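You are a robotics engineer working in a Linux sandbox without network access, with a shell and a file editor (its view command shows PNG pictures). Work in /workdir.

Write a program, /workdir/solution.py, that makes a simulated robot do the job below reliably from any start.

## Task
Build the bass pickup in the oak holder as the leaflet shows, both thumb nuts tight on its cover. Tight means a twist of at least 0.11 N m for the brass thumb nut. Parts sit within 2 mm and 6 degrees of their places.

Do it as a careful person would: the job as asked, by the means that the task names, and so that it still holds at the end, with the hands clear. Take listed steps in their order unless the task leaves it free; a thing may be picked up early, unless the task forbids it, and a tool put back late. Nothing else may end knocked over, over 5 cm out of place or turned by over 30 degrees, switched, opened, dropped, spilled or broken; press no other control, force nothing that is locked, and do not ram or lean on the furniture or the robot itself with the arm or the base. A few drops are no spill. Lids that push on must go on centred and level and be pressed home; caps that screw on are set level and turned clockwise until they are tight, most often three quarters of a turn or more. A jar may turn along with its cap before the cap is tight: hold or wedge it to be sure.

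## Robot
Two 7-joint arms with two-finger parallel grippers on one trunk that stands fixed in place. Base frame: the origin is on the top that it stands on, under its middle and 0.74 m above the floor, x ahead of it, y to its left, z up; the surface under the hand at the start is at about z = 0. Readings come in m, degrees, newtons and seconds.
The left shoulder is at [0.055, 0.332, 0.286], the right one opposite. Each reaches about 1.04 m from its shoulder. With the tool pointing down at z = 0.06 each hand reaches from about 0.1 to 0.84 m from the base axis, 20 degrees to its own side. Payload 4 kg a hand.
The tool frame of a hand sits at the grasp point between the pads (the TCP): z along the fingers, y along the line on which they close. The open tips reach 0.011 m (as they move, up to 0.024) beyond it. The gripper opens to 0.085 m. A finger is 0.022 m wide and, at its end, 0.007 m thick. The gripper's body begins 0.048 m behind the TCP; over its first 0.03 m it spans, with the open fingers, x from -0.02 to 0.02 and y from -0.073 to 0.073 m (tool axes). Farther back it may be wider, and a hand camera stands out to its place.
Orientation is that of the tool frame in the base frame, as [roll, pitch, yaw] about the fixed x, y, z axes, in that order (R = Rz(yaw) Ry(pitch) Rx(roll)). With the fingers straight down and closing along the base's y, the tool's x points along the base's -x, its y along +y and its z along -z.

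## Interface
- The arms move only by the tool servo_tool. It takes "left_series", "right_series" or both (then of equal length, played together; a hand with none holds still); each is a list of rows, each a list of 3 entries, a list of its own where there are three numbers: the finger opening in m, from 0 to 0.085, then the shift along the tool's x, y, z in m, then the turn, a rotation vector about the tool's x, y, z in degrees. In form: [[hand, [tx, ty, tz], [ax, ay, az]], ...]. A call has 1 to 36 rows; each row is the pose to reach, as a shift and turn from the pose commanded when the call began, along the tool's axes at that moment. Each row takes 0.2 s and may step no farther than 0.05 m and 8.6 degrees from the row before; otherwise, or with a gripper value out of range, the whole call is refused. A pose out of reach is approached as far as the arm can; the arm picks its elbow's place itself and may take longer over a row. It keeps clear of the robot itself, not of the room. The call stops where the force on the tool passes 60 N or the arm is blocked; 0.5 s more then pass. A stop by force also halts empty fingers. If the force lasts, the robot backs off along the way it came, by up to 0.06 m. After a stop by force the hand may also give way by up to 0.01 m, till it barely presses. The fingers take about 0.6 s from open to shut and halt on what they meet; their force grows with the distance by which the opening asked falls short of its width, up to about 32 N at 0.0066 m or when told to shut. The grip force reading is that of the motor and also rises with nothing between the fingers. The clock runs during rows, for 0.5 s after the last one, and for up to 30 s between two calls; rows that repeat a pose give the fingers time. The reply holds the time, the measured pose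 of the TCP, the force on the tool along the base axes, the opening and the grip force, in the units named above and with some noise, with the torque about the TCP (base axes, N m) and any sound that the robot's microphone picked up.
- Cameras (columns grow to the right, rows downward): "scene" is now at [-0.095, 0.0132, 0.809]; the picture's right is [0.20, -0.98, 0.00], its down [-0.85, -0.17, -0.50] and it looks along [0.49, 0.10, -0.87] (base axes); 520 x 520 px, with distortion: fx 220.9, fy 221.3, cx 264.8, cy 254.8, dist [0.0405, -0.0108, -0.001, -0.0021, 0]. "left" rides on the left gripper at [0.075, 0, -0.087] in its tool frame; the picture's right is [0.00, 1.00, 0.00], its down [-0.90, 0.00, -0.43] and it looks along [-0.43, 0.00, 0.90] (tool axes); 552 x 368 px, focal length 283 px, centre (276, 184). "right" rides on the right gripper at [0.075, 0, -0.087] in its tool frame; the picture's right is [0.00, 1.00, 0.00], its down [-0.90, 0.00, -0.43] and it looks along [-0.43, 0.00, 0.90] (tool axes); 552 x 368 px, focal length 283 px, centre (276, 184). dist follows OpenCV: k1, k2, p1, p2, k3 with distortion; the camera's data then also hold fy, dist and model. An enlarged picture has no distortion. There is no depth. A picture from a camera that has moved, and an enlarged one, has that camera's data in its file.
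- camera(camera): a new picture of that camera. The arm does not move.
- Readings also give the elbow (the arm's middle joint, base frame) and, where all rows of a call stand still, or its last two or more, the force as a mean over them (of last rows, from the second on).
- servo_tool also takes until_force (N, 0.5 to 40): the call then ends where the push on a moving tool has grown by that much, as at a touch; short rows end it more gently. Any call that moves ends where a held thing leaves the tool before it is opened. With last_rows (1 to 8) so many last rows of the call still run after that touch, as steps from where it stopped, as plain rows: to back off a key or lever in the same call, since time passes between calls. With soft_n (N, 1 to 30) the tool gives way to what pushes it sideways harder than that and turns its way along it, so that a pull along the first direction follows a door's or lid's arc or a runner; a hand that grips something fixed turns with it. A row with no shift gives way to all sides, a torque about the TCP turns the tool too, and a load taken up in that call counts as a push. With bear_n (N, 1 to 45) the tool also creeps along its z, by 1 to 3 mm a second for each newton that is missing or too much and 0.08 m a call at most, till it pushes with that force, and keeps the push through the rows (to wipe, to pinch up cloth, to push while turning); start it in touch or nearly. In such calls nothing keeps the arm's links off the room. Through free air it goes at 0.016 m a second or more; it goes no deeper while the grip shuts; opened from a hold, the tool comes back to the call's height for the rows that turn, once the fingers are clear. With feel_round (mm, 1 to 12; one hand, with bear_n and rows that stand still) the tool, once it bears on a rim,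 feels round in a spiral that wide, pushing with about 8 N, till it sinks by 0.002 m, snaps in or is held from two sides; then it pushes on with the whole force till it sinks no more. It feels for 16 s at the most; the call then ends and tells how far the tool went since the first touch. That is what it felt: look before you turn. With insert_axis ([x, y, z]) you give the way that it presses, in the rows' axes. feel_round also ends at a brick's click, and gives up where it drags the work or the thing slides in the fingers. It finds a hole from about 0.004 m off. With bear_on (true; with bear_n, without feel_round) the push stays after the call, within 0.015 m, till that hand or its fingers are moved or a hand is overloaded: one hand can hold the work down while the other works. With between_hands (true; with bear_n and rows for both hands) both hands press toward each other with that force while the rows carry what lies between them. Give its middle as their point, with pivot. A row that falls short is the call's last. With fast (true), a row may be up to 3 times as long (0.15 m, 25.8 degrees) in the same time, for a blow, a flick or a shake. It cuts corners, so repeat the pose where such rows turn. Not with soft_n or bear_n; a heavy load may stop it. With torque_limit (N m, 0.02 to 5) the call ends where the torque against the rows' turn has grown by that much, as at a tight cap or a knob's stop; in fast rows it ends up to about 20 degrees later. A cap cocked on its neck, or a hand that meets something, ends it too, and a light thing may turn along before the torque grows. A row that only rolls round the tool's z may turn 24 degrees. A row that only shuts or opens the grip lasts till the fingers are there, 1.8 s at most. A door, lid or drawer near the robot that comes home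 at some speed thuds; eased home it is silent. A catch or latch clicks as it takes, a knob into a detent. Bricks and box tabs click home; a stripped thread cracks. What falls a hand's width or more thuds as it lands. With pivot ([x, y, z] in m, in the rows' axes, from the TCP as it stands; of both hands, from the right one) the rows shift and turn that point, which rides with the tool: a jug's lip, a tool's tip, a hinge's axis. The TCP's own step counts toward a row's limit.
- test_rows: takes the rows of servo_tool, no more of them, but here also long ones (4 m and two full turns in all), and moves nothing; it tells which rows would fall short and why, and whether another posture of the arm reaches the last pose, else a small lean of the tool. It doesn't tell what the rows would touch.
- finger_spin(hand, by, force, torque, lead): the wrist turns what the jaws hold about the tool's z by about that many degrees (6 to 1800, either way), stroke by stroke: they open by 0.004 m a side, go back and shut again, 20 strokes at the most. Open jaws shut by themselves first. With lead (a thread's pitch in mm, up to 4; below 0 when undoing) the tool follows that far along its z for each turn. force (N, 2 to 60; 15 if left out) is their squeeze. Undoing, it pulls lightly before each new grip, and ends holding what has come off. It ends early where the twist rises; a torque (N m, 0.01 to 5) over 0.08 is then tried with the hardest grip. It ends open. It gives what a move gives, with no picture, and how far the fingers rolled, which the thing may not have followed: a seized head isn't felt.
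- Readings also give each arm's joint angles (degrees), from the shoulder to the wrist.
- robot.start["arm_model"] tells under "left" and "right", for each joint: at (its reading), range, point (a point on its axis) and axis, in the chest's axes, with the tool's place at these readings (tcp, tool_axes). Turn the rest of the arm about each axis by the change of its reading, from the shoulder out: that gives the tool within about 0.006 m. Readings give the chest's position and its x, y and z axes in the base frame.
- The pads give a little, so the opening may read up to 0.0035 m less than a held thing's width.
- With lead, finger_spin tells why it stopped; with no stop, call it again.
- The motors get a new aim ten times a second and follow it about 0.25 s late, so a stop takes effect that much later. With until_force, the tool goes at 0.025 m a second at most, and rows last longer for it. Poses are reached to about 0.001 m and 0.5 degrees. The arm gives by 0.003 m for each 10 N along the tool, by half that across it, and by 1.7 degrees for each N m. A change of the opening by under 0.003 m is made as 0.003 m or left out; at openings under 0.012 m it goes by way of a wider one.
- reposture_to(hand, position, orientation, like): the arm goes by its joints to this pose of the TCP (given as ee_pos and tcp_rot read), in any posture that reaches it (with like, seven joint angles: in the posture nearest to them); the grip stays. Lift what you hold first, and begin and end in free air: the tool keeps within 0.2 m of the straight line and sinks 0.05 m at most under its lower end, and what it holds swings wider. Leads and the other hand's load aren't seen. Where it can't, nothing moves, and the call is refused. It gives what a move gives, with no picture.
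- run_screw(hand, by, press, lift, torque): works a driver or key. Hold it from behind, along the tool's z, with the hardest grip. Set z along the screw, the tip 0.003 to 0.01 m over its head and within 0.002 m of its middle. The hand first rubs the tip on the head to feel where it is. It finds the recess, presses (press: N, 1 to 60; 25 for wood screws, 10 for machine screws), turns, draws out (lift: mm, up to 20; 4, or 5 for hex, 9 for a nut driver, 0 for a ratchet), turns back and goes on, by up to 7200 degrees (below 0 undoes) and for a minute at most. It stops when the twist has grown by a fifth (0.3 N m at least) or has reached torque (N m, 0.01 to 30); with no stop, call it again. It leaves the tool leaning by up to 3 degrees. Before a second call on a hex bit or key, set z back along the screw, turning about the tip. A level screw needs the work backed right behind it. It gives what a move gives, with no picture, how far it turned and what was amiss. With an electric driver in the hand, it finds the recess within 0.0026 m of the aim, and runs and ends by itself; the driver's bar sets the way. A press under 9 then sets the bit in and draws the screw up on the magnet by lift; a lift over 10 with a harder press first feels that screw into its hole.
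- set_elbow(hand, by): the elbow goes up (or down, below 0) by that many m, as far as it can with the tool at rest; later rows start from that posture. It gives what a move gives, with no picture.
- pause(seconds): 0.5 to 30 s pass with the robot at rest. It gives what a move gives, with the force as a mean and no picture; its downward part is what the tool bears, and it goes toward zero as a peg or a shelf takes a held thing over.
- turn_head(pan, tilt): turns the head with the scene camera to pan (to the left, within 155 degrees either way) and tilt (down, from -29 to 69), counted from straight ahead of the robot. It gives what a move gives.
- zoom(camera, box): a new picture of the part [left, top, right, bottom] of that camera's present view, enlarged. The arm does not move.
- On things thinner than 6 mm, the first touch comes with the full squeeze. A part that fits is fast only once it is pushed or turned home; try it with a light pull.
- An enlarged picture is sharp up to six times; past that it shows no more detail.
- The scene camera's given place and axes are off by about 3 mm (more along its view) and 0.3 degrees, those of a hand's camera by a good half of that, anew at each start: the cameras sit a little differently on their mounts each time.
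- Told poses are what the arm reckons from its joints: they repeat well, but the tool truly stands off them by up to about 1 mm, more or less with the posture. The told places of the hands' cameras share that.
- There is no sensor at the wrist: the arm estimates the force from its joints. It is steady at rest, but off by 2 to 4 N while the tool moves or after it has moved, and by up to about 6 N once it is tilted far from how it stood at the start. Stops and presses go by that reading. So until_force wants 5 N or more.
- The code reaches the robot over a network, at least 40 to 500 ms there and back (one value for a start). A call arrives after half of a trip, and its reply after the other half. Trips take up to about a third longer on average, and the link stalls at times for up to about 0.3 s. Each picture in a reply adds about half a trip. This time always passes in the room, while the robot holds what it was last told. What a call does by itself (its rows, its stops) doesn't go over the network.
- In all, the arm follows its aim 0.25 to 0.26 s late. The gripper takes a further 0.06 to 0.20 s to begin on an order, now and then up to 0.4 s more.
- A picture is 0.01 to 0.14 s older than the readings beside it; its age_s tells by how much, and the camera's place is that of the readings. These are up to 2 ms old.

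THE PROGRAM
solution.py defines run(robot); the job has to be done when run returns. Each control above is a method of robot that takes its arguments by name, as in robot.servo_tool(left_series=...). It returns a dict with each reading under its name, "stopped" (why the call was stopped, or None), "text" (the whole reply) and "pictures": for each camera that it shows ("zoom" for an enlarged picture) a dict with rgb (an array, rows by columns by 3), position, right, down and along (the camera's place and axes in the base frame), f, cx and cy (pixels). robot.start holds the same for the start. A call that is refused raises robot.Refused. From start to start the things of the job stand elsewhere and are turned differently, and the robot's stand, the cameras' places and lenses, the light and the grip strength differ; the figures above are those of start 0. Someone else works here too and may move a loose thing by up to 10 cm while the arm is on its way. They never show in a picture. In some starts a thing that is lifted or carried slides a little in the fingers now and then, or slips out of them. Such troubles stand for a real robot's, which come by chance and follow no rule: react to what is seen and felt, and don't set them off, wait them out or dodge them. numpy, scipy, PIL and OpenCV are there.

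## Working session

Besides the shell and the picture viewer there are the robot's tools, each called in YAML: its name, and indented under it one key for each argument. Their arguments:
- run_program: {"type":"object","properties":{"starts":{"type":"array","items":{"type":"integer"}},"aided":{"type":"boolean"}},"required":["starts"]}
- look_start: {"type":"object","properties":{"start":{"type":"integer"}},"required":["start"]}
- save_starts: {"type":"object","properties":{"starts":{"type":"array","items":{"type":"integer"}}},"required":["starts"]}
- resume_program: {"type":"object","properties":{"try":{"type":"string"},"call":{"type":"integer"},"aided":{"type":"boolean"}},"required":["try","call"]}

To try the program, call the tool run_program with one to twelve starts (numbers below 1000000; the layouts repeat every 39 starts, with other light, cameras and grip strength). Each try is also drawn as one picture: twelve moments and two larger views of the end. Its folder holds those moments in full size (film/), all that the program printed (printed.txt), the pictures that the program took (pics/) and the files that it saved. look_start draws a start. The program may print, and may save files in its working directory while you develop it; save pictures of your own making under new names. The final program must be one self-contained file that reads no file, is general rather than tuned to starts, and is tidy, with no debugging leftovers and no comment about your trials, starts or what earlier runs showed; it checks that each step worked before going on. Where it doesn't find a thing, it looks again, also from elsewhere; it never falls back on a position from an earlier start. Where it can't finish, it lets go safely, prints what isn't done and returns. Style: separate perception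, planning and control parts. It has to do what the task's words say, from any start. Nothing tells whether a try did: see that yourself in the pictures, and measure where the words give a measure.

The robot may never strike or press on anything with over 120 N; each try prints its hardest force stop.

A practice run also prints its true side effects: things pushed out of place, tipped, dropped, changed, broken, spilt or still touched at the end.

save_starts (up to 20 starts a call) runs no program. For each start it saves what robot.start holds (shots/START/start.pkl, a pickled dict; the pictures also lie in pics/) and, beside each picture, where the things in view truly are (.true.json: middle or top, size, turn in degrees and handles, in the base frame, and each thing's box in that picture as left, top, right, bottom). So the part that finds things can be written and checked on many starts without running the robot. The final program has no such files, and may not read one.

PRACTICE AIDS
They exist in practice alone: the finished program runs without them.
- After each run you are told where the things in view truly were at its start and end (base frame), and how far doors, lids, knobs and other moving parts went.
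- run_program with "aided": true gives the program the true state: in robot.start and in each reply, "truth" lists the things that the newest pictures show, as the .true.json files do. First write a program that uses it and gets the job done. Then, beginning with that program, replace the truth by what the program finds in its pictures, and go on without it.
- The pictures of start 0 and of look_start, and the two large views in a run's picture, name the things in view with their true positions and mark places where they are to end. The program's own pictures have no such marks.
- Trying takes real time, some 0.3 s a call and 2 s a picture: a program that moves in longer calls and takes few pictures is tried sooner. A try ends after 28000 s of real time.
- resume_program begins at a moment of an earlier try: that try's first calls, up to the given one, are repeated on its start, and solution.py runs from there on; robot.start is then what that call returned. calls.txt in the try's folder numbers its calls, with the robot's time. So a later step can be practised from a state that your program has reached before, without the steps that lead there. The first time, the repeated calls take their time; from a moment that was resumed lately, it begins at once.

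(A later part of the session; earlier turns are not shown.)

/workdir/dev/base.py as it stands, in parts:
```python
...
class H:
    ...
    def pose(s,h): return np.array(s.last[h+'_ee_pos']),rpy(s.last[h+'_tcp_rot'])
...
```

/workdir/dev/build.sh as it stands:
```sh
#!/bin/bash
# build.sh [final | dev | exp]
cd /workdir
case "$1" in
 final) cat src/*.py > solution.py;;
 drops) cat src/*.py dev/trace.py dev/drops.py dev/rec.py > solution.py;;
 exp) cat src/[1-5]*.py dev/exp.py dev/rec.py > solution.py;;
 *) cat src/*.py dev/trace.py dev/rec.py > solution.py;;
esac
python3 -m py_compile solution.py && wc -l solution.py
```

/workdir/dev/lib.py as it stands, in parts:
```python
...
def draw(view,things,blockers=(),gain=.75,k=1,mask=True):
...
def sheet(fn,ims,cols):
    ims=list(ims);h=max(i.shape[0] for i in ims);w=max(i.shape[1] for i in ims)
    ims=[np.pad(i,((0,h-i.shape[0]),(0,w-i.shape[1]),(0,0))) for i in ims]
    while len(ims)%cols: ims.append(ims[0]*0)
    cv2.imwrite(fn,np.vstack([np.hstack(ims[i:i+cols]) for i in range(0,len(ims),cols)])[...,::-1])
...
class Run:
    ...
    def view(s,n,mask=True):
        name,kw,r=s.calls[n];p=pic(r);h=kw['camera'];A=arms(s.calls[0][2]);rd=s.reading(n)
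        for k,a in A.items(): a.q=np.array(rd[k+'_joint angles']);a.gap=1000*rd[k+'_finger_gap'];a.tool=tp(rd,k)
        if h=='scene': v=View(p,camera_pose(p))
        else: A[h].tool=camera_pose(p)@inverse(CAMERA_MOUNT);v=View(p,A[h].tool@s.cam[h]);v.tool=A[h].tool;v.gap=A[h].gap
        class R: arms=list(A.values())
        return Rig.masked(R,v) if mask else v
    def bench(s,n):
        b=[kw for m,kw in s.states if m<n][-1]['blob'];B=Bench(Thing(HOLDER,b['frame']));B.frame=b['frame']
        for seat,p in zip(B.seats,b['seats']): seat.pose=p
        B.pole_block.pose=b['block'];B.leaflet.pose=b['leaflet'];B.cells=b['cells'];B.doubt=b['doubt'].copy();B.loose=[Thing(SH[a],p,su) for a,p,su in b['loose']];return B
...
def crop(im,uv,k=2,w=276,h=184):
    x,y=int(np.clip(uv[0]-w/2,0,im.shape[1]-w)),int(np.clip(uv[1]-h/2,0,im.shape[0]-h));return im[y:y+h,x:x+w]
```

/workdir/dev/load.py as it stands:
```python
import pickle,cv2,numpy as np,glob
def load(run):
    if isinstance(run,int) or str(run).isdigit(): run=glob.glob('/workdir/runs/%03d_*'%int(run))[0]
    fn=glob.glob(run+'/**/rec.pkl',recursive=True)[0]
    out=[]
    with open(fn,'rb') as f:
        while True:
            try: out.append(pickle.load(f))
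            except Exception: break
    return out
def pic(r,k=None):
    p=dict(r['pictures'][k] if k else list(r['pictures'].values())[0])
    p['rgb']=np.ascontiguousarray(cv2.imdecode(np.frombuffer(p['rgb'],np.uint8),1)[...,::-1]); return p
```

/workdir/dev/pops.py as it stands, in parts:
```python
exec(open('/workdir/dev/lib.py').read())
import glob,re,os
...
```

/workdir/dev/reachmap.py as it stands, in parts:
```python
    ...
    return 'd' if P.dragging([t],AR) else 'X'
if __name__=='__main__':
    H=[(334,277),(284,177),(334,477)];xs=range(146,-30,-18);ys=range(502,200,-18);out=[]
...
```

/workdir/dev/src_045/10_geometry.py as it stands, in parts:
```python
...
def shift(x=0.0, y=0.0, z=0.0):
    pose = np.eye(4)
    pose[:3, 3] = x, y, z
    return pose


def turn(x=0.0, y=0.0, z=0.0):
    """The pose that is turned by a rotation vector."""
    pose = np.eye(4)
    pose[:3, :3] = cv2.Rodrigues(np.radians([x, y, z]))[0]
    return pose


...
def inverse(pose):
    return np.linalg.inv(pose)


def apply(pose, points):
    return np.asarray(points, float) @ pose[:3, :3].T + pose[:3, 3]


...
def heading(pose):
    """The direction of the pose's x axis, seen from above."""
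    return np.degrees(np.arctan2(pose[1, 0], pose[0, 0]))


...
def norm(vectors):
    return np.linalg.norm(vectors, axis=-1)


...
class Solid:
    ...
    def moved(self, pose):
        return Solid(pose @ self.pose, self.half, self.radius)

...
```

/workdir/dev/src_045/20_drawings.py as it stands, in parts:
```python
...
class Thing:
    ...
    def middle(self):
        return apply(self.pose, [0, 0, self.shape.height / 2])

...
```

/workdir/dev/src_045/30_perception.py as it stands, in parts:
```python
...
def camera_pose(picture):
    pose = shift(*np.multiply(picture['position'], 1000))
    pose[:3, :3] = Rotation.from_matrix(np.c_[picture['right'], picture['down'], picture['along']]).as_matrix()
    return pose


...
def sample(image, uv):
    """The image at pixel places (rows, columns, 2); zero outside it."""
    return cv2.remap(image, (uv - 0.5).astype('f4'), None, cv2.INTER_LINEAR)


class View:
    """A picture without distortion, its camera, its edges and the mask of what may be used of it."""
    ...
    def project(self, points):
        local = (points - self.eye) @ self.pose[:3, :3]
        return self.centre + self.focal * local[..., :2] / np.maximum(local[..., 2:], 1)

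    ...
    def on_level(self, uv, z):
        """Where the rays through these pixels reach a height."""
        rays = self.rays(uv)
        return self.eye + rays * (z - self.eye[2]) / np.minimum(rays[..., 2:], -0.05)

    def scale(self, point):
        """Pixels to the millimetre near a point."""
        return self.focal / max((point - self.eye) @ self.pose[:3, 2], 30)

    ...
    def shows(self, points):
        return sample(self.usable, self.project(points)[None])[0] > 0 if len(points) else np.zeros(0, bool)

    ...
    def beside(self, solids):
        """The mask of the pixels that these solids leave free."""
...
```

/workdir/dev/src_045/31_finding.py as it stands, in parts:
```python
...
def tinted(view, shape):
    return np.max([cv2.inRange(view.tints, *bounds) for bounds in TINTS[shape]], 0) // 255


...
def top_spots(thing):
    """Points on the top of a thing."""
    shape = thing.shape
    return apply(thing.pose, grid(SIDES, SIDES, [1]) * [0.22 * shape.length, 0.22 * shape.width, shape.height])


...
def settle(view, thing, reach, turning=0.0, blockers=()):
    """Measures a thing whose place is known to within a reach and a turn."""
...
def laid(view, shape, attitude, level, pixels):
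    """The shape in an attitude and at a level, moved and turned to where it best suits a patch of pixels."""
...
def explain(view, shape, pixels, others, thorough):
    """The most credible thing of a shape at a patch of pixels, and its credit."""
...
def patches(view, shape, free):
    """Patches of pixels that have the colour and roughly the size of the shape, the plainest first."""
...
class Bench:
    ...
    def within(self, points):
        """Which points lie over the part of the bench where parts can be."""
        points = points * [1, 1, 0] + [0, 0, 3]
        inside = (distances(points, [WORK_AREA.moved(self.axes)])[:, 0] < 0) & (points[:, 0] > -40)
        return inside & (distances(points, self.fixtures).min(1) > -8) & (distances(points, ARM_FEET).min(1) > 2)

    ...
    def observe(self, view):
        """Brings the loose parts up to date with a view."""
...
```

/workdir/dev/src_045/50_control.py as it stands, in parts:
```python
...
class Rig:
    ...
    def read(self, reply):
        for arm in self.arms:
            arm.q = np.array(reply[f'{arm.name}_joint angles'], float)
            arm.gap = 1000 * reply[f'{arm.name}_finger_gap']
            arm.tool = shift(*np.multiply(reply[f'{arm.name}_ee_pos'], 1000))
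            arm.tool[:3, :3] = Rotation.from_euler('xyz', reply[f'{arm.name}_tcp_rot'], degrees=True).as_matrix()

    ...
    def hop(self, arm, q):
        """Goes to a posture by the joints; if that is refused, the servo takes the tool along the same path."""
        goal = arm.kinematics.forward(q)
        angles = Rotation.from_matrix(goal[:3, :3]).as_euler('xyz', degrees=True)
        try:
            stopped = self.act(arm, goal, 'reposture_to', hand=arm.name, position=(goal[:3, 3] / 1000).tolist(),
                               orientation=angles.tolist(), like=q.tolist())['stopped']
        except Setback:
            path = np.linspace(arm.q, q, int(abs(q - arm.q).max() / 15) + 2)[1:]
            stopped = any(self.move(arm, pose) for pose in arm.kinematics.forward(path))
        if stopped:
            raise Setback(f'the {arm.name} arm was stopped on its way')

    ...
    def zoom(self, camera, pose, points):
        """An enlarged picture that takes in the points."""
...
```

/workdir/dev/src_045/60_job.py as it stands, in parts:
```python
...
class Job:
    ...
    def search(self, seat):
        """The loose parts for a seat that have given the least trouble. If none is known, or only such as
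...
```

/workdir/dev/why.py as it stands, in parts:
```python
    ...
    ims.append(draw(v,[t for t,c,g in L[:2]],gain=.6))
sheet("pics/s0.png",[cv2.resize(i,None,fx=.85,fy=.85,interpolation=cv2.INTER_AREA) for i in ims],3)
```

resume_program:
  try: "046_start109"
  call: 70

```text
start 109: the program ran to its end; ended at 179 s after 1 calls; force stops 0; side effects: bp magnet1 is still touched; picture: runs/047_start109/film.png
truly, at the start (base frame, m): pickup base plate middle [0.215, -0.101, 0.019], turned -101.0 degrees; bar magnet middle [0.411, 0.04, 0.003], turned 66.0 degrees; wound coil middle [0.435, 0.204, 0.007], turned 146.0 degrees; bar magnet middle [0.461, -0.224, 0.003], turned 124.0 degrees; wound coil middle [0.18, 0.109, 0.007], turned -57.0 degrees; steel pole middle [0.362, 0.238, 0.01], turned -166.0 degrees; steel pole middle [0.348, 0.32, 0.01], turned -112.0 degrees; steel pole middle [0.44, 0.364, 0.01], turned -97.0 degrees; steel pole middle [0.416, 0.134, 0.01], turned 7.0 degrees; steel pole middle [0.479, 0.129, 0.01], turned -128.0 degrees; steel pole middle [0.347, 0.284, 0.01], turned 140.0 degrees; steel pole middle [0.38, 0.344, 0.01], turned -136.0 degrees; steel pole middle [0.398, 0.1, 0.01], turned -23.0 degrees; steel pole middle [0.409, 0.343, 0.01], turned -16.0 degrees; pickup cover middle [0.355, -0.137, 0.012], turned 110.0 degrees; brass thumb nut middle [0.388, 0.306, 0.006], turned -155.0 degrees
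truly, at the end (base frame, m): pickup base plate middle [0.333, 0.077, 0.035], turned -90.0 degrees; bar magnet middle [0.395, 0.046, 0.003], turned 68.0 degrees; wound coil middle [0.435, 0.204, 0.007], turned 146.0 degrees; bar magnet middle [0.457, -0.228, 0.003], turned 121.0 degrees; wound coil middle [0.18, 0.109, 0.007], turned -57.0 degrees; steel pole middle [0.362, 0.238, 0.01], turned -166.0 degrees; steel pole middle [0.348, 0.32, 0.01], turned -112.0 degrees; steel pole middle [0.44, 0.364, 0.01], turned -97.0 degrees; steel pole middle [0.416, 0.134, 0.01], turned 7.0 degrees; steel pole middle [0.479, 0.129, 0.01], turned -128.0 degrees; steel pole middle [0.347, 0.284, 0.01], turned 140.0 degrees; steel pole middle [0.38, 0.344, 0.01], turned -136.0 degrees; steel pole middle [0.398, 0.1, 0.01], turned -23.0 degrees; steel pole middle [0.409, 0.343, 0.01], turned -16.0 degrees; pickup cover middle [0.355, -0.137, 0.012], turned 110.0 degrees; brass thumb nut middle [0.388, 0.306, 0.006], turned -155.0 degrees
B z 29.3 gap 0.0 F 36 Fz 4.1 t 179.2
```

```bash
cd /workdir; cat > solution.py <<'E'
def run(robot):
    def go(gaps, dz=0, **k):
        return robot.servo_tool(left_series=[[g / 1000, [0, 0, dz / 1000], [0, 0, 0]] for g in gaps], **k)
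    def show(tag, r):
        print(tag, 'z %.1f gap %.1f F %.0f Fz %.1f' % (r['left_ee_pos'][2] * 1000, r['left_finger_gap'] * 1000, r['left_gripper_force'], r['left_force'][2]), (r['stopped'] or '')[:30])
        return r['left_finger_gap'] > 0.0135
    for k in range(7):
        r = go([31, 31], 1); show('down', r)
    show('back', go([31, 31], -7))
    for tag, gaps, dz in (('D-2', [0], 2), ('D-1.5', [0], 1.5), ('D-1', [0], 1), ('soft', [12.5], 0), ('two', [18, 0], 0), ('soft-hard', [12.5, 0], 0), ('D-.5', [0], .5), ('A', [0], 0)):
        if dz: go([31, 31], dz)
        for g in gaps:
            if not show(tag, go([g, g])): return
        go([31, 31])
        if dz: go([31, 31], -dz)
E
```

```text
(no output)
```

resume_program:
  try: "046_start109"
  call: 70

```text
start 109: the program ran to its end; ended at 215 s after 27 calls; force stops 0; side effects: none; picture: runs/048_start109/film.png
truly, at the start (base frame, m): pickup base plate middle [0.215, -0.101, 0.019], turned -101.0 degrees; bar magnet middle [0.411, 0.04, 0.003], turned 66.0 degrees; wound coil middle [0.435, 0.204, 0.007], turned 146.0 degrees; bar magnet middle [0.461, -0.224, 0.003], turned 124.0 degrees; wound coil middle [0.18, 0.109, 0.007], turned -57.0 degrees; steel pole middle [0.362, 0.238, 0.01], turned -166.0 degrees; steel pole middle [0.348, 0.32, 0.01], turned -112.0 degrees; steel pole middle [0.44, 0.364, 0.01], turned -97.0 degrees; steel pole middle [0.416, 0.134, 0.01], turned 7.0 degrees; steel pole middle [0.479, 0.129, 0.01], turned -128.0 degrees; steel pole middle [0.347, 0.284, 0.01], turned 140.0 degrees; steel pole middle [0.38, 0.344, 0.01], turned -136.0 degrees; steel pole middle [0.398, 0.1, 0.01], turned -23.0 degrees; steel pole middle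 [0.409, 0.343, 0.01], turned -16.0 degrees; pickup cover middle [0.355, -0.137, 0.012], turned 110.0 degrees; brass thumb nut middle [0.388, 0.306, 0.006], turned -155.0 degrees
truly, at the end (base frame, m): pickup base plate middle [0.333, 0.077, 0.035], turned -90.0 degrees; bar magnet middle [0.395, 0.046, 0.003], turned 68.0 degrees; bar magnet middle [0.452, -0.233, 0.003], turned 122.0 degrees; wound coil middle [0.18, 0.109, 0.007], turned -57.0 degrees; pickup cover middle [0.355, -0.137, 0.012], turned 110.0 degrees; brass thumb nut middle [0.111, 0.243, 0.006], turned 131.0 degrees; scrap tray middle [0.429, -0.381, 0.015], turned -90.0 degrees; burnt valve middle [0.296, -0.351, 0.063], turned -105.0 degrees; valve block middle [0.269, -0.383, 0.012], turned -90.0 degrees; burnt valve middle [0.296, -0.415, 0.063], turned -55.0 degrees; output valve middle [0.242, -0.351, 0.063], turned -62.0 degrees; output valve middle [0.242, -0.415, 0.063], turned -122.0 degrees; pickup leaflet middle [0.603, 0.074, 0.133], turned -91.0 degrees; shield can middle [0.304, -0.567, 0.101], turned -90.0 degrees; preamp valve middle [0.304, -0.615, 0.099], turned -90.0 degrees; rectifier valve middle [0.396, -0.643, 0.099], turned -90.0 degrees
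down z 26.3 gap 30.8 F 0 Fz 0.1 
down z 25.0 gap 30.8 F 0 Fz 0.0 
down z 24.2 gap 30.8 F 0 Fz -0.1 
down z 22.9 gap 30.8 F 0 Fz 0.0 
down z 22.0 gap 30.8 F 0 Fz 0.1 
down z 22.0 gap 30.8 F 0 Fz 1.6 
down z 21.9 gap 30.8 F 0 Fz 3.6 
back z 26.8 gap 30.8 F 0 Fz -0.3 
D-2 z 25.0 gap 15.2 F 45 Fz 0.3 
D-1.5 z 25.5 gap 15.2 F 45 Fz -0.5 
D-1 z 25.8 gap 15.2 F 45 Fz -1.0 
soft z 26.6 gap 15.2 F 16 Fz -1.0 
two z 26.6 gap 18.4 F 0 Fz -1.1 
two z 26.7 gap 14.8 F 45 Fz -1.0 
soft-hard z 26.7 gap 14.8 F 16 Fz -1.1 
soft-hard z 28.7 gap 0.0 F 0 Fz 2.5 stopped in row 2 (left hand):
```

```bash
cd /workdir; export OMP_NUM_THREADS=1 OPENBLAS_NUM_THREADS=1; python3 - <<'E'
import glob,re,numpy as np
np.set_printoptions(precision=1,suppress=True)
out={}
for f in sorted(glob.glob('runs/0[34]*_start*/log.txt')):
    cur=None;tot=None
    for l in open(f):
        m=re.search(r'fetching \[(.*?)@.*tilt(-?\d+)',l)
        if m: cur=m[1] if m[2] in('0','-0') else None;tot=0;low=None
        m=re.search(r' lower (\S+)',l)
        if m and cur and low is None: low=float(m[1])
        m=re.search(r' held \[(.*?)\]',l)
        if m and cur: tot+=float(m[1].split(',')[2])
        if ' insert ' in l and cur: out.setdefault(cur,[]).append((tot,tot+low,low));cur=None
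for k,v in out.items():
    v=np.array(v);print(k,len(v),'held z',np.percentile(v[:,0],[0,5,50,95,100]),'less lower err',np.percentile(v[:,1],[0,5,50,95,100]),'lower',np.percentile(v[:,2],[0,5,50,95,100]))
E
ls runs/045_start106/pics | tail -4; awk '{print $4}' runs/045_start106/calls.txt | tail -290 | sed 's/servo_tool/s/;s/reposture_to/r/;s/zoom/Z/' | tr -d '\n'; echo; cat runs/045_start106/pics/$(ls runs/045_start106/pics | grep json | tail -1) | tr -d ' \n'
```

```text
coil 74 held z [-3.2 -1.4  0.2  0.9  1.4] less lower err [-3.2 -1.7  0.   0.6  1.2] lower [-1.  -0.7 -0.1  0.2  0.3]
cover 35 held z [-6.9 -4.8 -0.3  0.3  0.5] less lower err [-7.5 -5.  -0.4 -0.   0.6] lower [-0.7 -0.7 -0.2  0.4  0.5]
base plate 34 held z [-0.6 -0.4  0.1  1.   1.3] less lower err [-1.3 -0.5  0.   0.6  1. ] lower [-0.7 -0.6 -0.2  0.1  0.3]
magnet 72 held z [-1.1 -0.6  0.   0.5  0.7] less lower err [-1.3 -0.9 -0.3  0.3  0.9] lower [-0.9 -0.6 -0.3  0.2  0.9]
pole 331 held z [-6.5 -0.1  0.2  0.5  0.8] less lower err [-6.4 -0.5  0.1  0.6  0.8] lower [-0.9 -0.6 -0.2  0.3  0.7]
thumb nut 68 held z [-0.4 -0.3  0.2  0.6  2.4] less lower err [-0.9 -0.7  0.   0.5  2.1] lower [-0.9 -0.6 -0.2  0.3  0.5]
809_zoom.json
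809_zoom.png
811_zoom.json
811_zoom.png
rrrZrZrZrrrrZrrZrZrZrrZrrZZrZrZrZrZrZrZrZrZZrZrZrZrZrZrZrZssssssrZrZrZrZrZrZrrZZrZrZrZrZrrrrrZssssssrrZrZrZrZrZrrrrrZrZrZZrZrZrZrZrZrZrZrZrZZrZrZrZrZrZrZrZrZZrZrZrZrZrZrZrZrZrrrrrZssssssrrZrZrZrZrZrrrrrZrZrZZrZrZrZrZrZrrZrZrrZrrrrrrZZrZrZrZrZrZrZrZrZZrZrZrZrZrZrZrZrZrZZrZrZrZrZrZrZrZrZrZrr
{"position":[0.4918,0.2802,0.2539],"right":[0.8642,-0.5031,-0.0003],"down":[-0.5028,-0.8638,-0.0323],"along":[0.016,0.028,-0.9994],"f":320.4,"cx":274.9,"cy":208.2,"age_s":0.087}
```

View /workdir/runs/045_start106/film.png

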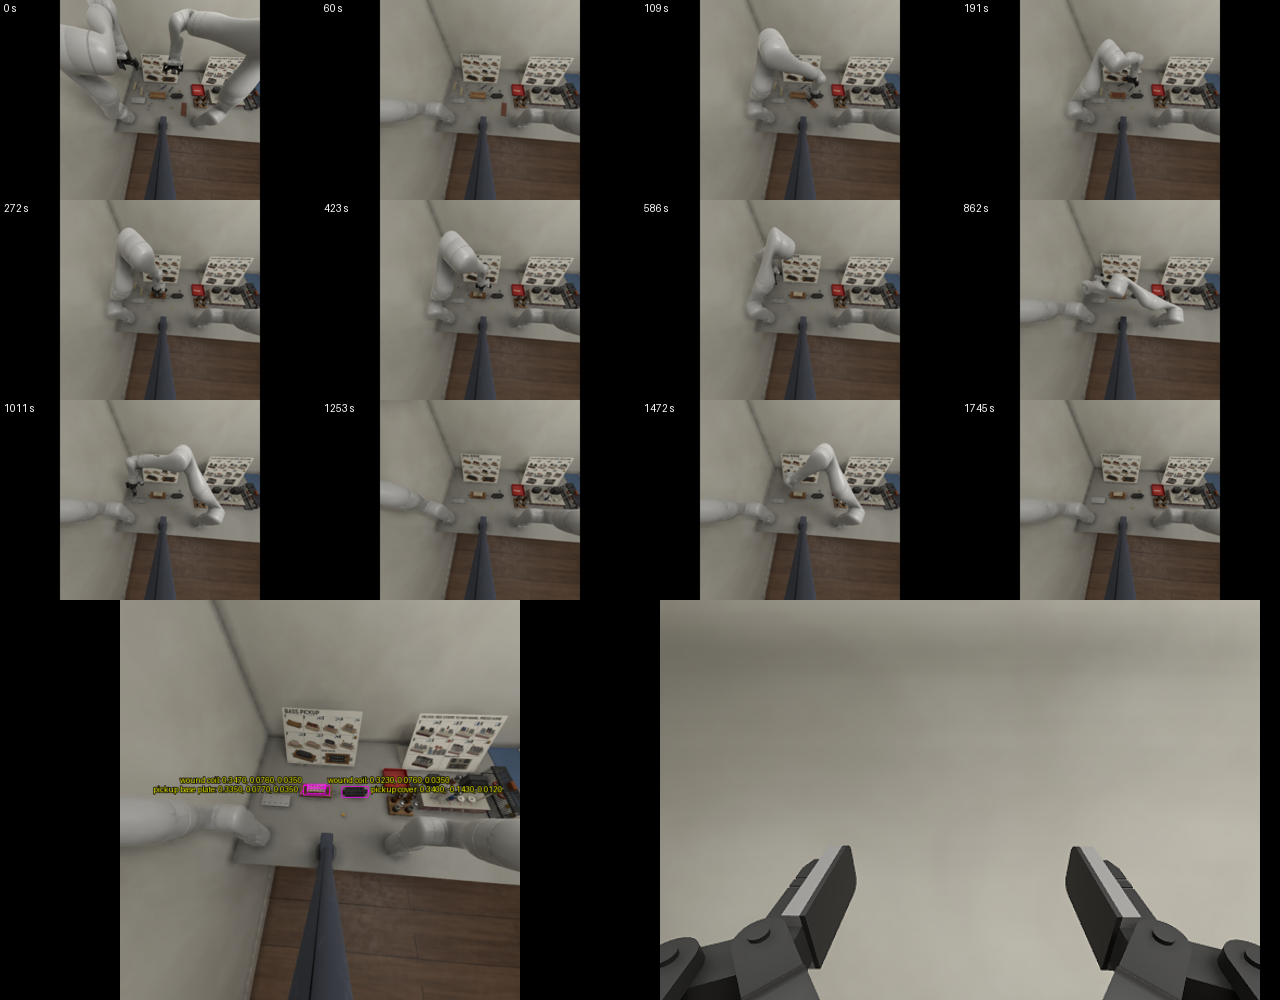

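```bash
cd /workdir; export OMP_NUM_THREADS=1 OPENBLAS_NUM_THREADS=1; cat > dev/spot.py <<'E'
# spot.py run x y z [from] : crops round a point in the saved pictures of a run (no recorder needed)
exec(open('/workdir/dev/lib.py').read())
import json,glob
def saved(f):
    p=json.load(open(f));p['rgb']=cv2.imread(f[:-4]+'png')[...,::-1].copy();return View(p,camera_pose(p))
if __name__=='__main__':
    P=np.array(list(map(float,sys.argv[2:5])));ims=[];lo=int(sys.argv[5]) if len(sys.argv)>5 else 0
    for f in sorted(glob.glob('runs/%s/pics/*zoom.json'%sys.argv[1].replace('_','_start'))):
        n=int(f.split('/')[-1].split('_')[0])
        if n<lo: continue
        p=json.load(open(f));c=camera_pose(p);l=apply(inverse(c),P);uv=np.array([p['cx'],p['cy']])+p['f']*l[:2]/l[2]
        if l[2]>50 and 15<uv[0]<537 and 15<uv[1]<353:
            v=saved(f);k=3.2/v.scale(P);M=np.array([[k,0,100-k*uv[0]],[0,k,80-k*uv[1]]])
            im=cv2.warpAffine(v.rgb,M,(200,160),flags=cv2.INTER_CUBIC);cv2.putText(im,'%d %.1f'%(n,v.scale(P)),(3,12),0,.45,(255,0,0),1);ims.append(im)
    print(len(ims));sheet('pics/s0.png',ims[:30],6)
E
python3 dev/spot.py 045_106 518 182 5 250
```

```text
56
```

View /workdir/pics/s0.png

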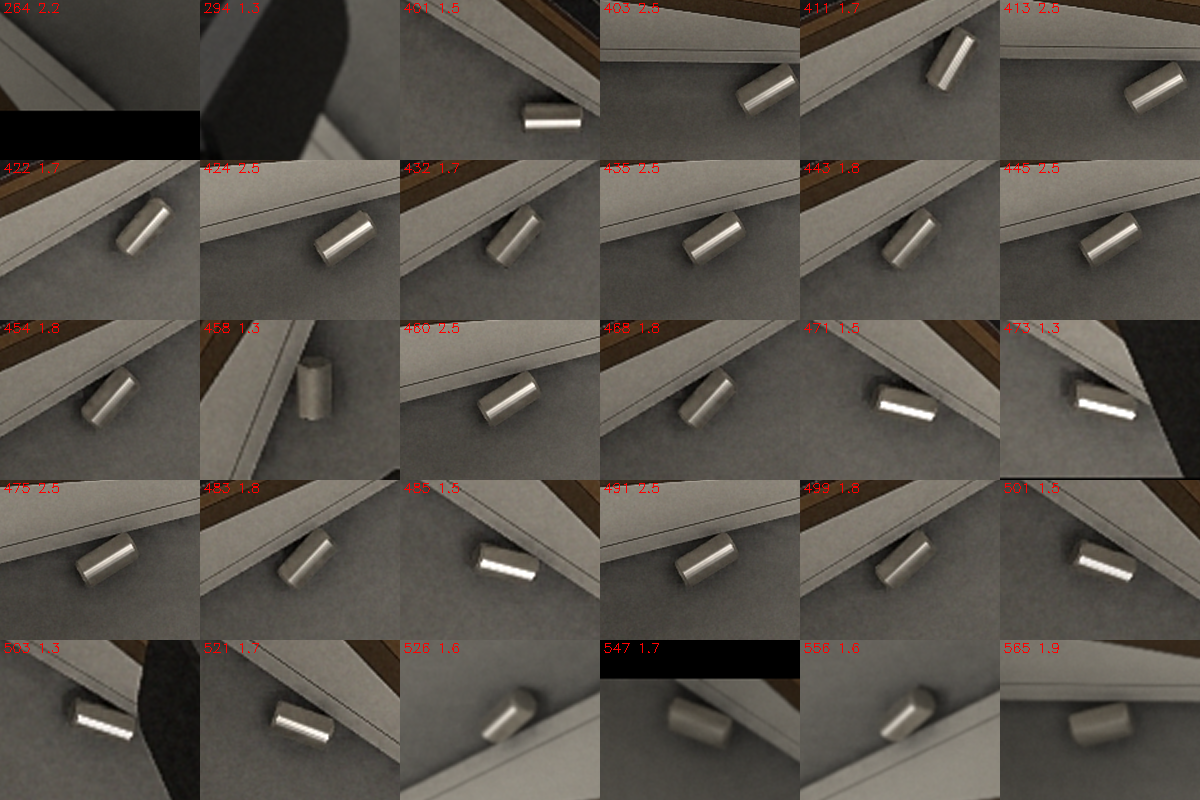

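```bash
cd /workdir; export OMP_NUM_THREADS=1 OPENBLAS_NUM_THREADS=1; cat dev/resume.py; python3 - <<'E'
exec(open('/workdir/dev/spot.py').read().split("if __name__")[0])
fs=sorted(glob.glob('runs/045_start106/pics/*zoom.json'));ns=[int(f.split('/')[-1].split('_')[0]) for f in fs]
calls=[l.split() for l in open('runs/045_start106/calls.txt')];z=[int(c[0]) for c in calls if c[3]=='zoom']
print(len(ns),len(z));m=dict(zip(ns,z));ims=[]
for n in ns:
    if 385<n<505:
        v=saved('runs/045_start106/pics/%03d_zoom.json'%n);T=v.pose@inverse(CAMERA_MOUNT)
        print(n,'call',m[n],T[:3,3].round(),'z',T[:3,2].round(2).tolist(),'y',T[:2,1].round(2).tolist(),'next',''.join(c[3][0] for c in calls[m[n]:m[n]+7]))
E
```

```text
# resume.py run call [action]  -> builds solution.py that goes on from the state noted at/before that call
from lib import *
import subprocess
name,n=sys.argv[1],int(sys.argv[2]);R=Run(name);m,st=[(m,kw) for m,kw in R.states if m<=n][-1];print('state at',m,st['seat'])
b=dict(st['blob'],anchor=R.states[0][1]['blob']['frame'],lenses={k:{a:(np.zeros(pic({'pictures':{'zoom':p}})['rgb'].shape[:2]+(0,)) if a=='rgb' else v) for a,v in p.items()} for k,p in R.calls[0][2]['pictures'].items()},model=R.calls[0][2]['arm_model'],q0=R.calls[0][2])
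b.pop('q0')
subprocess.run('dev/build.sh dev',shell=True);s=open('solution.py').read()
code='''
import base64,pickle as _p,zlib
_B=_p.loads(zlib.decompress(base64.b64decode(%r)))
def _resumed(robot):
    robot.start=dict(robot.start,arm_model=_B['model'],pictures=_B['lenses'])
    job=Job(robot);SH={s.name:s for s in KIT};b=_B
    B=job.bench=job.planner.bench=Bench(Thing(HOLDER,b['anchor']));B.frame=b['frame']
    for seat,p in zip(B.seats,b['seats']): seat.pose=p
    B.pole_block.pose=b['block'];B.leaflet.pose=b['leaflet'];B.cells=b['cells'];B.doubt=b['doubt'].copy();B.loose=[Thing(SH[a],p,su) for a,p,su in b['loose']]
    job.tight={s for s in B.seats if s.name in b['tight']}
    for a in job.rig.arms:
        a.camera,a.asked_gap,aim,held=b['arms'][a.name];a.held=held and Thing(SH[held[0]],held[1])
        if a.name==b['arm']: job.arm=a
    arm=job.arm
    try:
        %s
        for seat in B.seats[1:]: 
            if job.done(seat): continue
            for _ in range(%d):
                try: job.attempt(seat)
                except Setback: pass
                if job.done(seat): break
            else: break
            if seat.name==%r: break
    finally: job.finish()
    print('undone',job.undone()[:3],_SB[:5])
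_run=_resumed
'''%(__import__('base64').b64encode(__import__('zlib').compress(pickle.dumps(b))),sys.argv[5] if len(sys.argv)>5 else 'pass',int(sys.argv[4]) if len(sys.argv)>4 else 12,sys.argv[3] if len(sys.argv)>3 else '')
open('solution.py','w').write(s+code)
247 247
390 call 345 [322.  93.  97.] z [-0.0, -0.01, -1.0] y [1.0, 0.0] next rzrzrzr
392 call 347 [213. 341. 143.] z [-0.4, 0.23, -0.89] y [0.5, 0.87] next rzrzrzr
394 call 349 [ 499. -128.  160.] z [-0.02, 0.04, -1.0] y [0.87, 0.5] next rzrzrzr
396 call 351 [ 81.  41. 150.] z [-0.18, -0.3, -0.94] y [0.87, -0.5] next rzrzrzs
398 call 353 [310.  -7. 160.] z [0.04, 0.02, -1.0] y [0.5, -0.86] next rzrzsss
401 call 355 [489. 174. 159.] z [0.04, 0.02, -1.0] y [0.5, -0.87] next rzsssss
403 call 357 [506. 158.  98.] z [0.57, -0.0, -0.82] y [-0.0, -1.0] next ssssssr
411 call 365 [480. 197. 118.] z [0.04, -0.02, -1.0] y [-0.5, -0.87] next rzsssss
413 call 367 [506. 163.  98.] z [0.57, -0.0, -0.82] y [-0.0, -1.0] next ssssssr
422 call 375 [479. 201. 117.] z [0.04, -0.02, -1.0] y [-0.5, -0.87] next rzsssss
424 call 377 [503. 170.  96.] z [0.72, -0.19, -0.67] y [-0.26, -0.97] next ssssssr
432 call 385 [472. 200. 118.] z [0.04, -0.02, -1.0] y [-0.5, -0.87] next rzsssss
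435 call 387 [502. 179.  97.] z [0.72, -0.19, -0.67] y [-0.26, -0.97] next ssssssr
443 call 395 [471. 207. 117.] z [0.04, -0.03, -1.0] y [-0.5, -0.87] next rzsssss
445 call 397 [502. 180.  96.] z [0.72, -0.19, -0.67] y [-0.26, -0.97] next ssssssr
454 call 405 [471. 208. 118.] z [0.04, -0.02, -1.0] y [-0.5, -0.87] next rzrzrzs
456 call 407 [460. 251. 150.] z [-0.18, 0.3, -0.94] y [-0.87, -0.5] next rzrzsss
458 call 409 [412.  43. 159.] z [0.02, -0.04, -1.0] y [-0.87, -0.5] next rzsssss
460 call 411 [503. 181.  97.] z [0.72, -0.19, -0.67] y [-0.26, -0.97] next ssssssr
468 call 419 [472. 209. 117.] z [0.04, -0.02, -1.0] y [-0.5, -0.87] next rzrzrzs
471 call 421 [468. 234. 159.] z [0.03, 0.02, -1.0] y [0.5, -0.87] next rzrzsss
473 call 423 [532. 283. 142.] z [0.4, 0.23, -0.89] y [0.5, -0.86] next rzsssss
475 call 425 [502. 181.  96.] z [0.72, -0.19, -0.67] y [-0.26, -0.97] next ssssssr
483 call 433 [471. 208. 117.] z [0.04, -0.02, -1.0] y [-0.5, -0.87] next rzrzrrz
485 call 435 [448. 234. 160.] z [0.04, 0.02, -1.0] y [0.5, -0.87] next rzrrzss
488 call 437 [250. 170. 160.] z [0.02, 0.04, -1.0] y [0.87, -0.5] next rrzssss
491 call 440 [503. 181.  97.] z [0.72, -0.19, -0.67] y [-0.26, -0.97] next ssssssr
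499 call 448 [472. 209. 118.] z [0.04, -0.03, -1.0] y [-0.5, -0.86] next rzrzrzr
501 call 450 [448. 234. 160.] z [0.04, 0.02, -1.0] y [0.5, -0.86] next rzrzrzr
503 call 452 [512. 263. 142.] z [0.4, 0.23, -0.89] y [0.5, -0.87] next rzrzrzr
```

```bash
cd /workdir; export OMP_NUM_THREADS=1 OPENBLAS_NUM_THREADS=1; python3 - <<'E'
exec(open('/workdir/dev/spot.py').read().split("if __name__")[0])
R=Run('046_109');ims=[]
for n in (106,185):
    B=R.bench(n);v=R.view(n);m=v.usable.copy();B.observe(v);
    t=Thing(MAGNET,shift(383,-278,0)@turn(z=138));s=settle(R.view(n),t,6,4);print(n,s.middle,s.support,B.within(s.middle[None]),np.median(sample(v.tints,v.project(top_spots(s))[None])[0],0).round(2).tolist(),[ (len(p),v.on_level(p.mean(0),3)) for p in patches(R.view(n),MAGNET,np.ones_like(m))])
    im=draw(v,[s],gain=.6);im[tinted(v,MAGNET)>0,2]=255;ims.append(im)
R=Run('046_106');B=R.bench(300);print(tw(B.leaflet.pose),tw(B.frame))
for n in (424,499):
    v=saved('runs/045_start106/pics/%03d_zoom.json'%n);v.pose=v.pose@inverse(CAMERA_MOUNT)@R.cam['right'];v.eye=v.pose[:3,3]
    v.usable&=v.beside([LEAFLET_STAND.moved(B.leaflet.pose)]);ims.append(draw(v,[B.leaflet],gain=.6))
sheet('pics/s0.png',ims,2)
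E
```

```text
106 [ 385.2 -275.3    3.2] 0.25299772102387774 [ True] [-0.5099999904632568, -0.09000000357627869, -0.019999999552965164] [(4756, array([ 385.6, -280.7,    3. ])), (4516, array([ 356.6, -149.8,    3. ]))]
185 [ 382.9 -277.6    3.3] 0.5594955230776416 [ True] [-0.5099999904632568, -0.10000000149011612, -0.029999999329447746] [(3818, array([ 382.4, -277. ,    3. ])), (7172, array([ 354.9, -142.1,    3. ]))]
[523.5  65.5   1.2  -0.   -0.   90. ] [333.2  76.2   0.3   0.    0.1  90. ]
```

View /workdir/pics/s0.png

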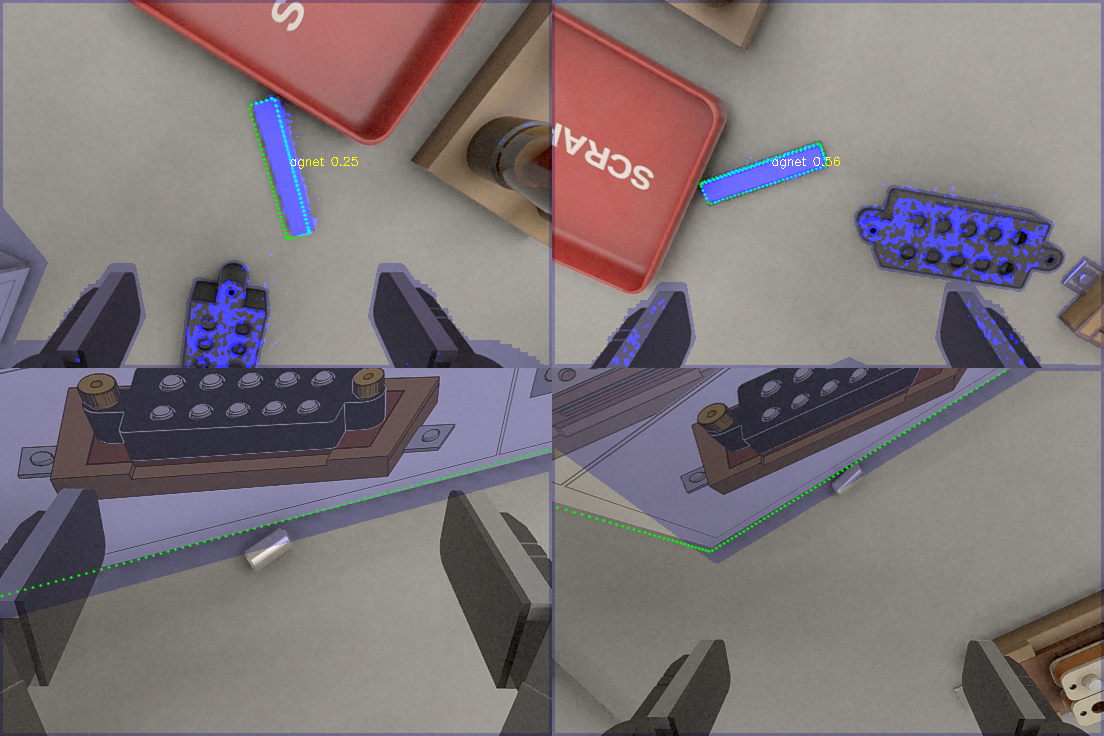

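```bash
cd /workdir; export OMP_NUM_THREADS=1 OPENBLAS_NUM_THREADS=1; python3 - <<'E'
exec(open('/workdir/dev/lib.py').read())
R=Run('046_109');ims=[]
for n in (106,126,140,148,160,162,164,166):
    if R.calls[n][0]!='zoom': continue
    B=R.bench(n);v=R.view(n);P=np.array([383,-278,3.])
    if not v.shows(P[None])[0]: continue
    ps=[p for p in patches(v,MAGNET,np.ones_like(v.usable)) if norm(v.on_level(p.mean(0),3)-P)<30]
    for p in ps[:1]:
        t,w=explain(v,MAGNET,p,B.things,True);f=laid(v,MAGNET,np.eye(4),0,p)
        print(n,t.middle,round(t.lean),round(t.support,2),round(w,2),'flat',f.middle,heading(f.pose),round(f.support,2))
        uv=v.project(P);ims+=[cv2.resize(crop(im,uv,w=184,h=184),None,fx=1.5,fy=1.5,interpolation=cv2.INTER_CUBIC) for im in (draw(v,[],gain=.6),draw(v,[f],gain=.6),np.repeat((norm(v.field)*300).clip(0,255).astype('u1')[...,None],3,2))]
    if not ps: print(n,'no patch')
sheet('pics/s0.png',ims[:9],3)
E
```

```text
106 [ 382.9 -277.7    3.2] 0 0.38 0.38 flat [ 382.9 -277.7    3.2] 137.48953779816685 0.38
```

View /workdir/pics/s0.png

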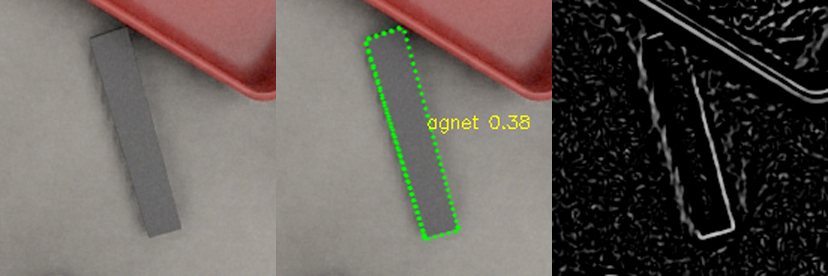

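```bash
cd /workdir; cat dev/lie.py; cat dev/moved.py
```

```text
exec(open('/workdir/dev/lib.py').read())
import multiprocessing as mp
R=Run(sys.argv[1]);B=R.bench(int(sys.argv[2]));A=arms(R.calls[0][2]);P=Planner([A['right'],A['left']]);P.bench=B
for a in A.values(): a.q=REST.copy();a.tool=a.kinematics.forward(REST)
arm=A['left'];seat=[s for s in B.seats if s.pose is None][0];rest=[t for t in B.loose if t.shape is not POLE]
def one(a):
    x,y,lie=a;t=Thing(POLE,shift(x,y)@turn(z=lie)@attitudes(POLE)[1] if lie>=0 else shift(x,y));B.loose=rest+[t];t0=time.process_time()
    m=P.fetching([t],seat,[arm,A['right']])[1]
    if not m: return '%s %.0fs -'%(a,time.process_time()-t0)
    s='%s %.0fs %s yaw %.0f tilt %.0f c%.0f '%(a,time.process_time()-t0,m.arm.name,heading(m.tool),np.degrees(np.arccos(-m.tool[2,2])),m.cost)
    if m.stroke is not None: return s+'drag'
    pad=apply(m.tool,grid((-11,11),[0],[finger_reach(10)]));low=pad[pad[:,2].argmin()]-t.middle
    return s+'skew %.0f gap %.0f low corner %s'%(np.degrees(np.arcsin(abs(m.held.pose[1,2]))),m.gap,low.round(1))
for r in mp.Pool(2).map(one,eval(sys.argv[3]),1): print(r)
# how often has a round part that was moved 30-100 mm from a real start place no grasp?
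exec(open('/workdir/dev/lib.py').read())
import multiprocessing as mp
LAY=pickle.load(open('/workdir/dev/layouts.pkl','rb'));ST=Run('017_8').calls[0][2];LAY[18]=((284,177),LAY[18][1]);LAY[24]=((334,127),LAY[24][1])
def one(k):
    rng=np.random.default_rng(k);h,L=LAY[k%39];A=arms(ST);P=Planner([A['right'],A['left']])
    for a in A.values(): a.q=REST.copy();a.tool=a.kinematics.forward(REST)
    B=P.bench=Bench(Thing(HOLDER,shift(*h)@turn(z=90)))
    for s in B.seats[1:6]: s.pose=s.host.pose@s.place
    rest=[Thing(SH[n],shift(c[0],c[1])@turn(z=y)) for n,c,y,t in L if n in('cover',)]
    cs=[(SH[n],c) for n,c,y,t in L if n in('pole','thumb nut')]
    while True:
        shape,c=cs[rng.integers(len(cs))];p=np.array(c)+turn(z=rng.uniform(0,360))[:3,0]*rng.uniform(30,100);lie=rng.random()<.6
        t=Thing(shape,shift(*p[:2])@turn(z=rng.uniform(0,360))@attitudes(shape)[int(lie)]);B.loose=rest
        if distances(t.outline(),solids_of(B.things)+B.fixtures+[cylinder(55,s*332,(0,300),50) for s in SIDES]+B.leaflet.solids).min()>float(sys.argv[3]) and p[0]>-30: break
    B.loose=rest+[t];m=P.fetching([t],B.seats[6] if shape is POLE else None,[A['left'],A['right']])[1]
    if m and m.stroke is None: return None
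    d=lambda S:int(distances(t.outline(),S).min())
    return '%s %s at %s rel %s %s | holder %d block %d fix %d foot %d'%(shape.name[-4:],'h%d'%(heading(t.pose)%180) if lie else 'up',p[:2].round(),(p[:2]-h).round(),'drag' if m else '-',d(solids_of(B.built)),d(B.pole_block.solids),d(B.fixtures+B.leaflet.solids),d(ARM_FEET))
r=mp.Pool(2).map(one,range(int(sys.argv[1]),int(sys.argv[2])),4);print(sum(map(bool,r)),'of',len(r));print('\n'.join(filter(None,r)))
```

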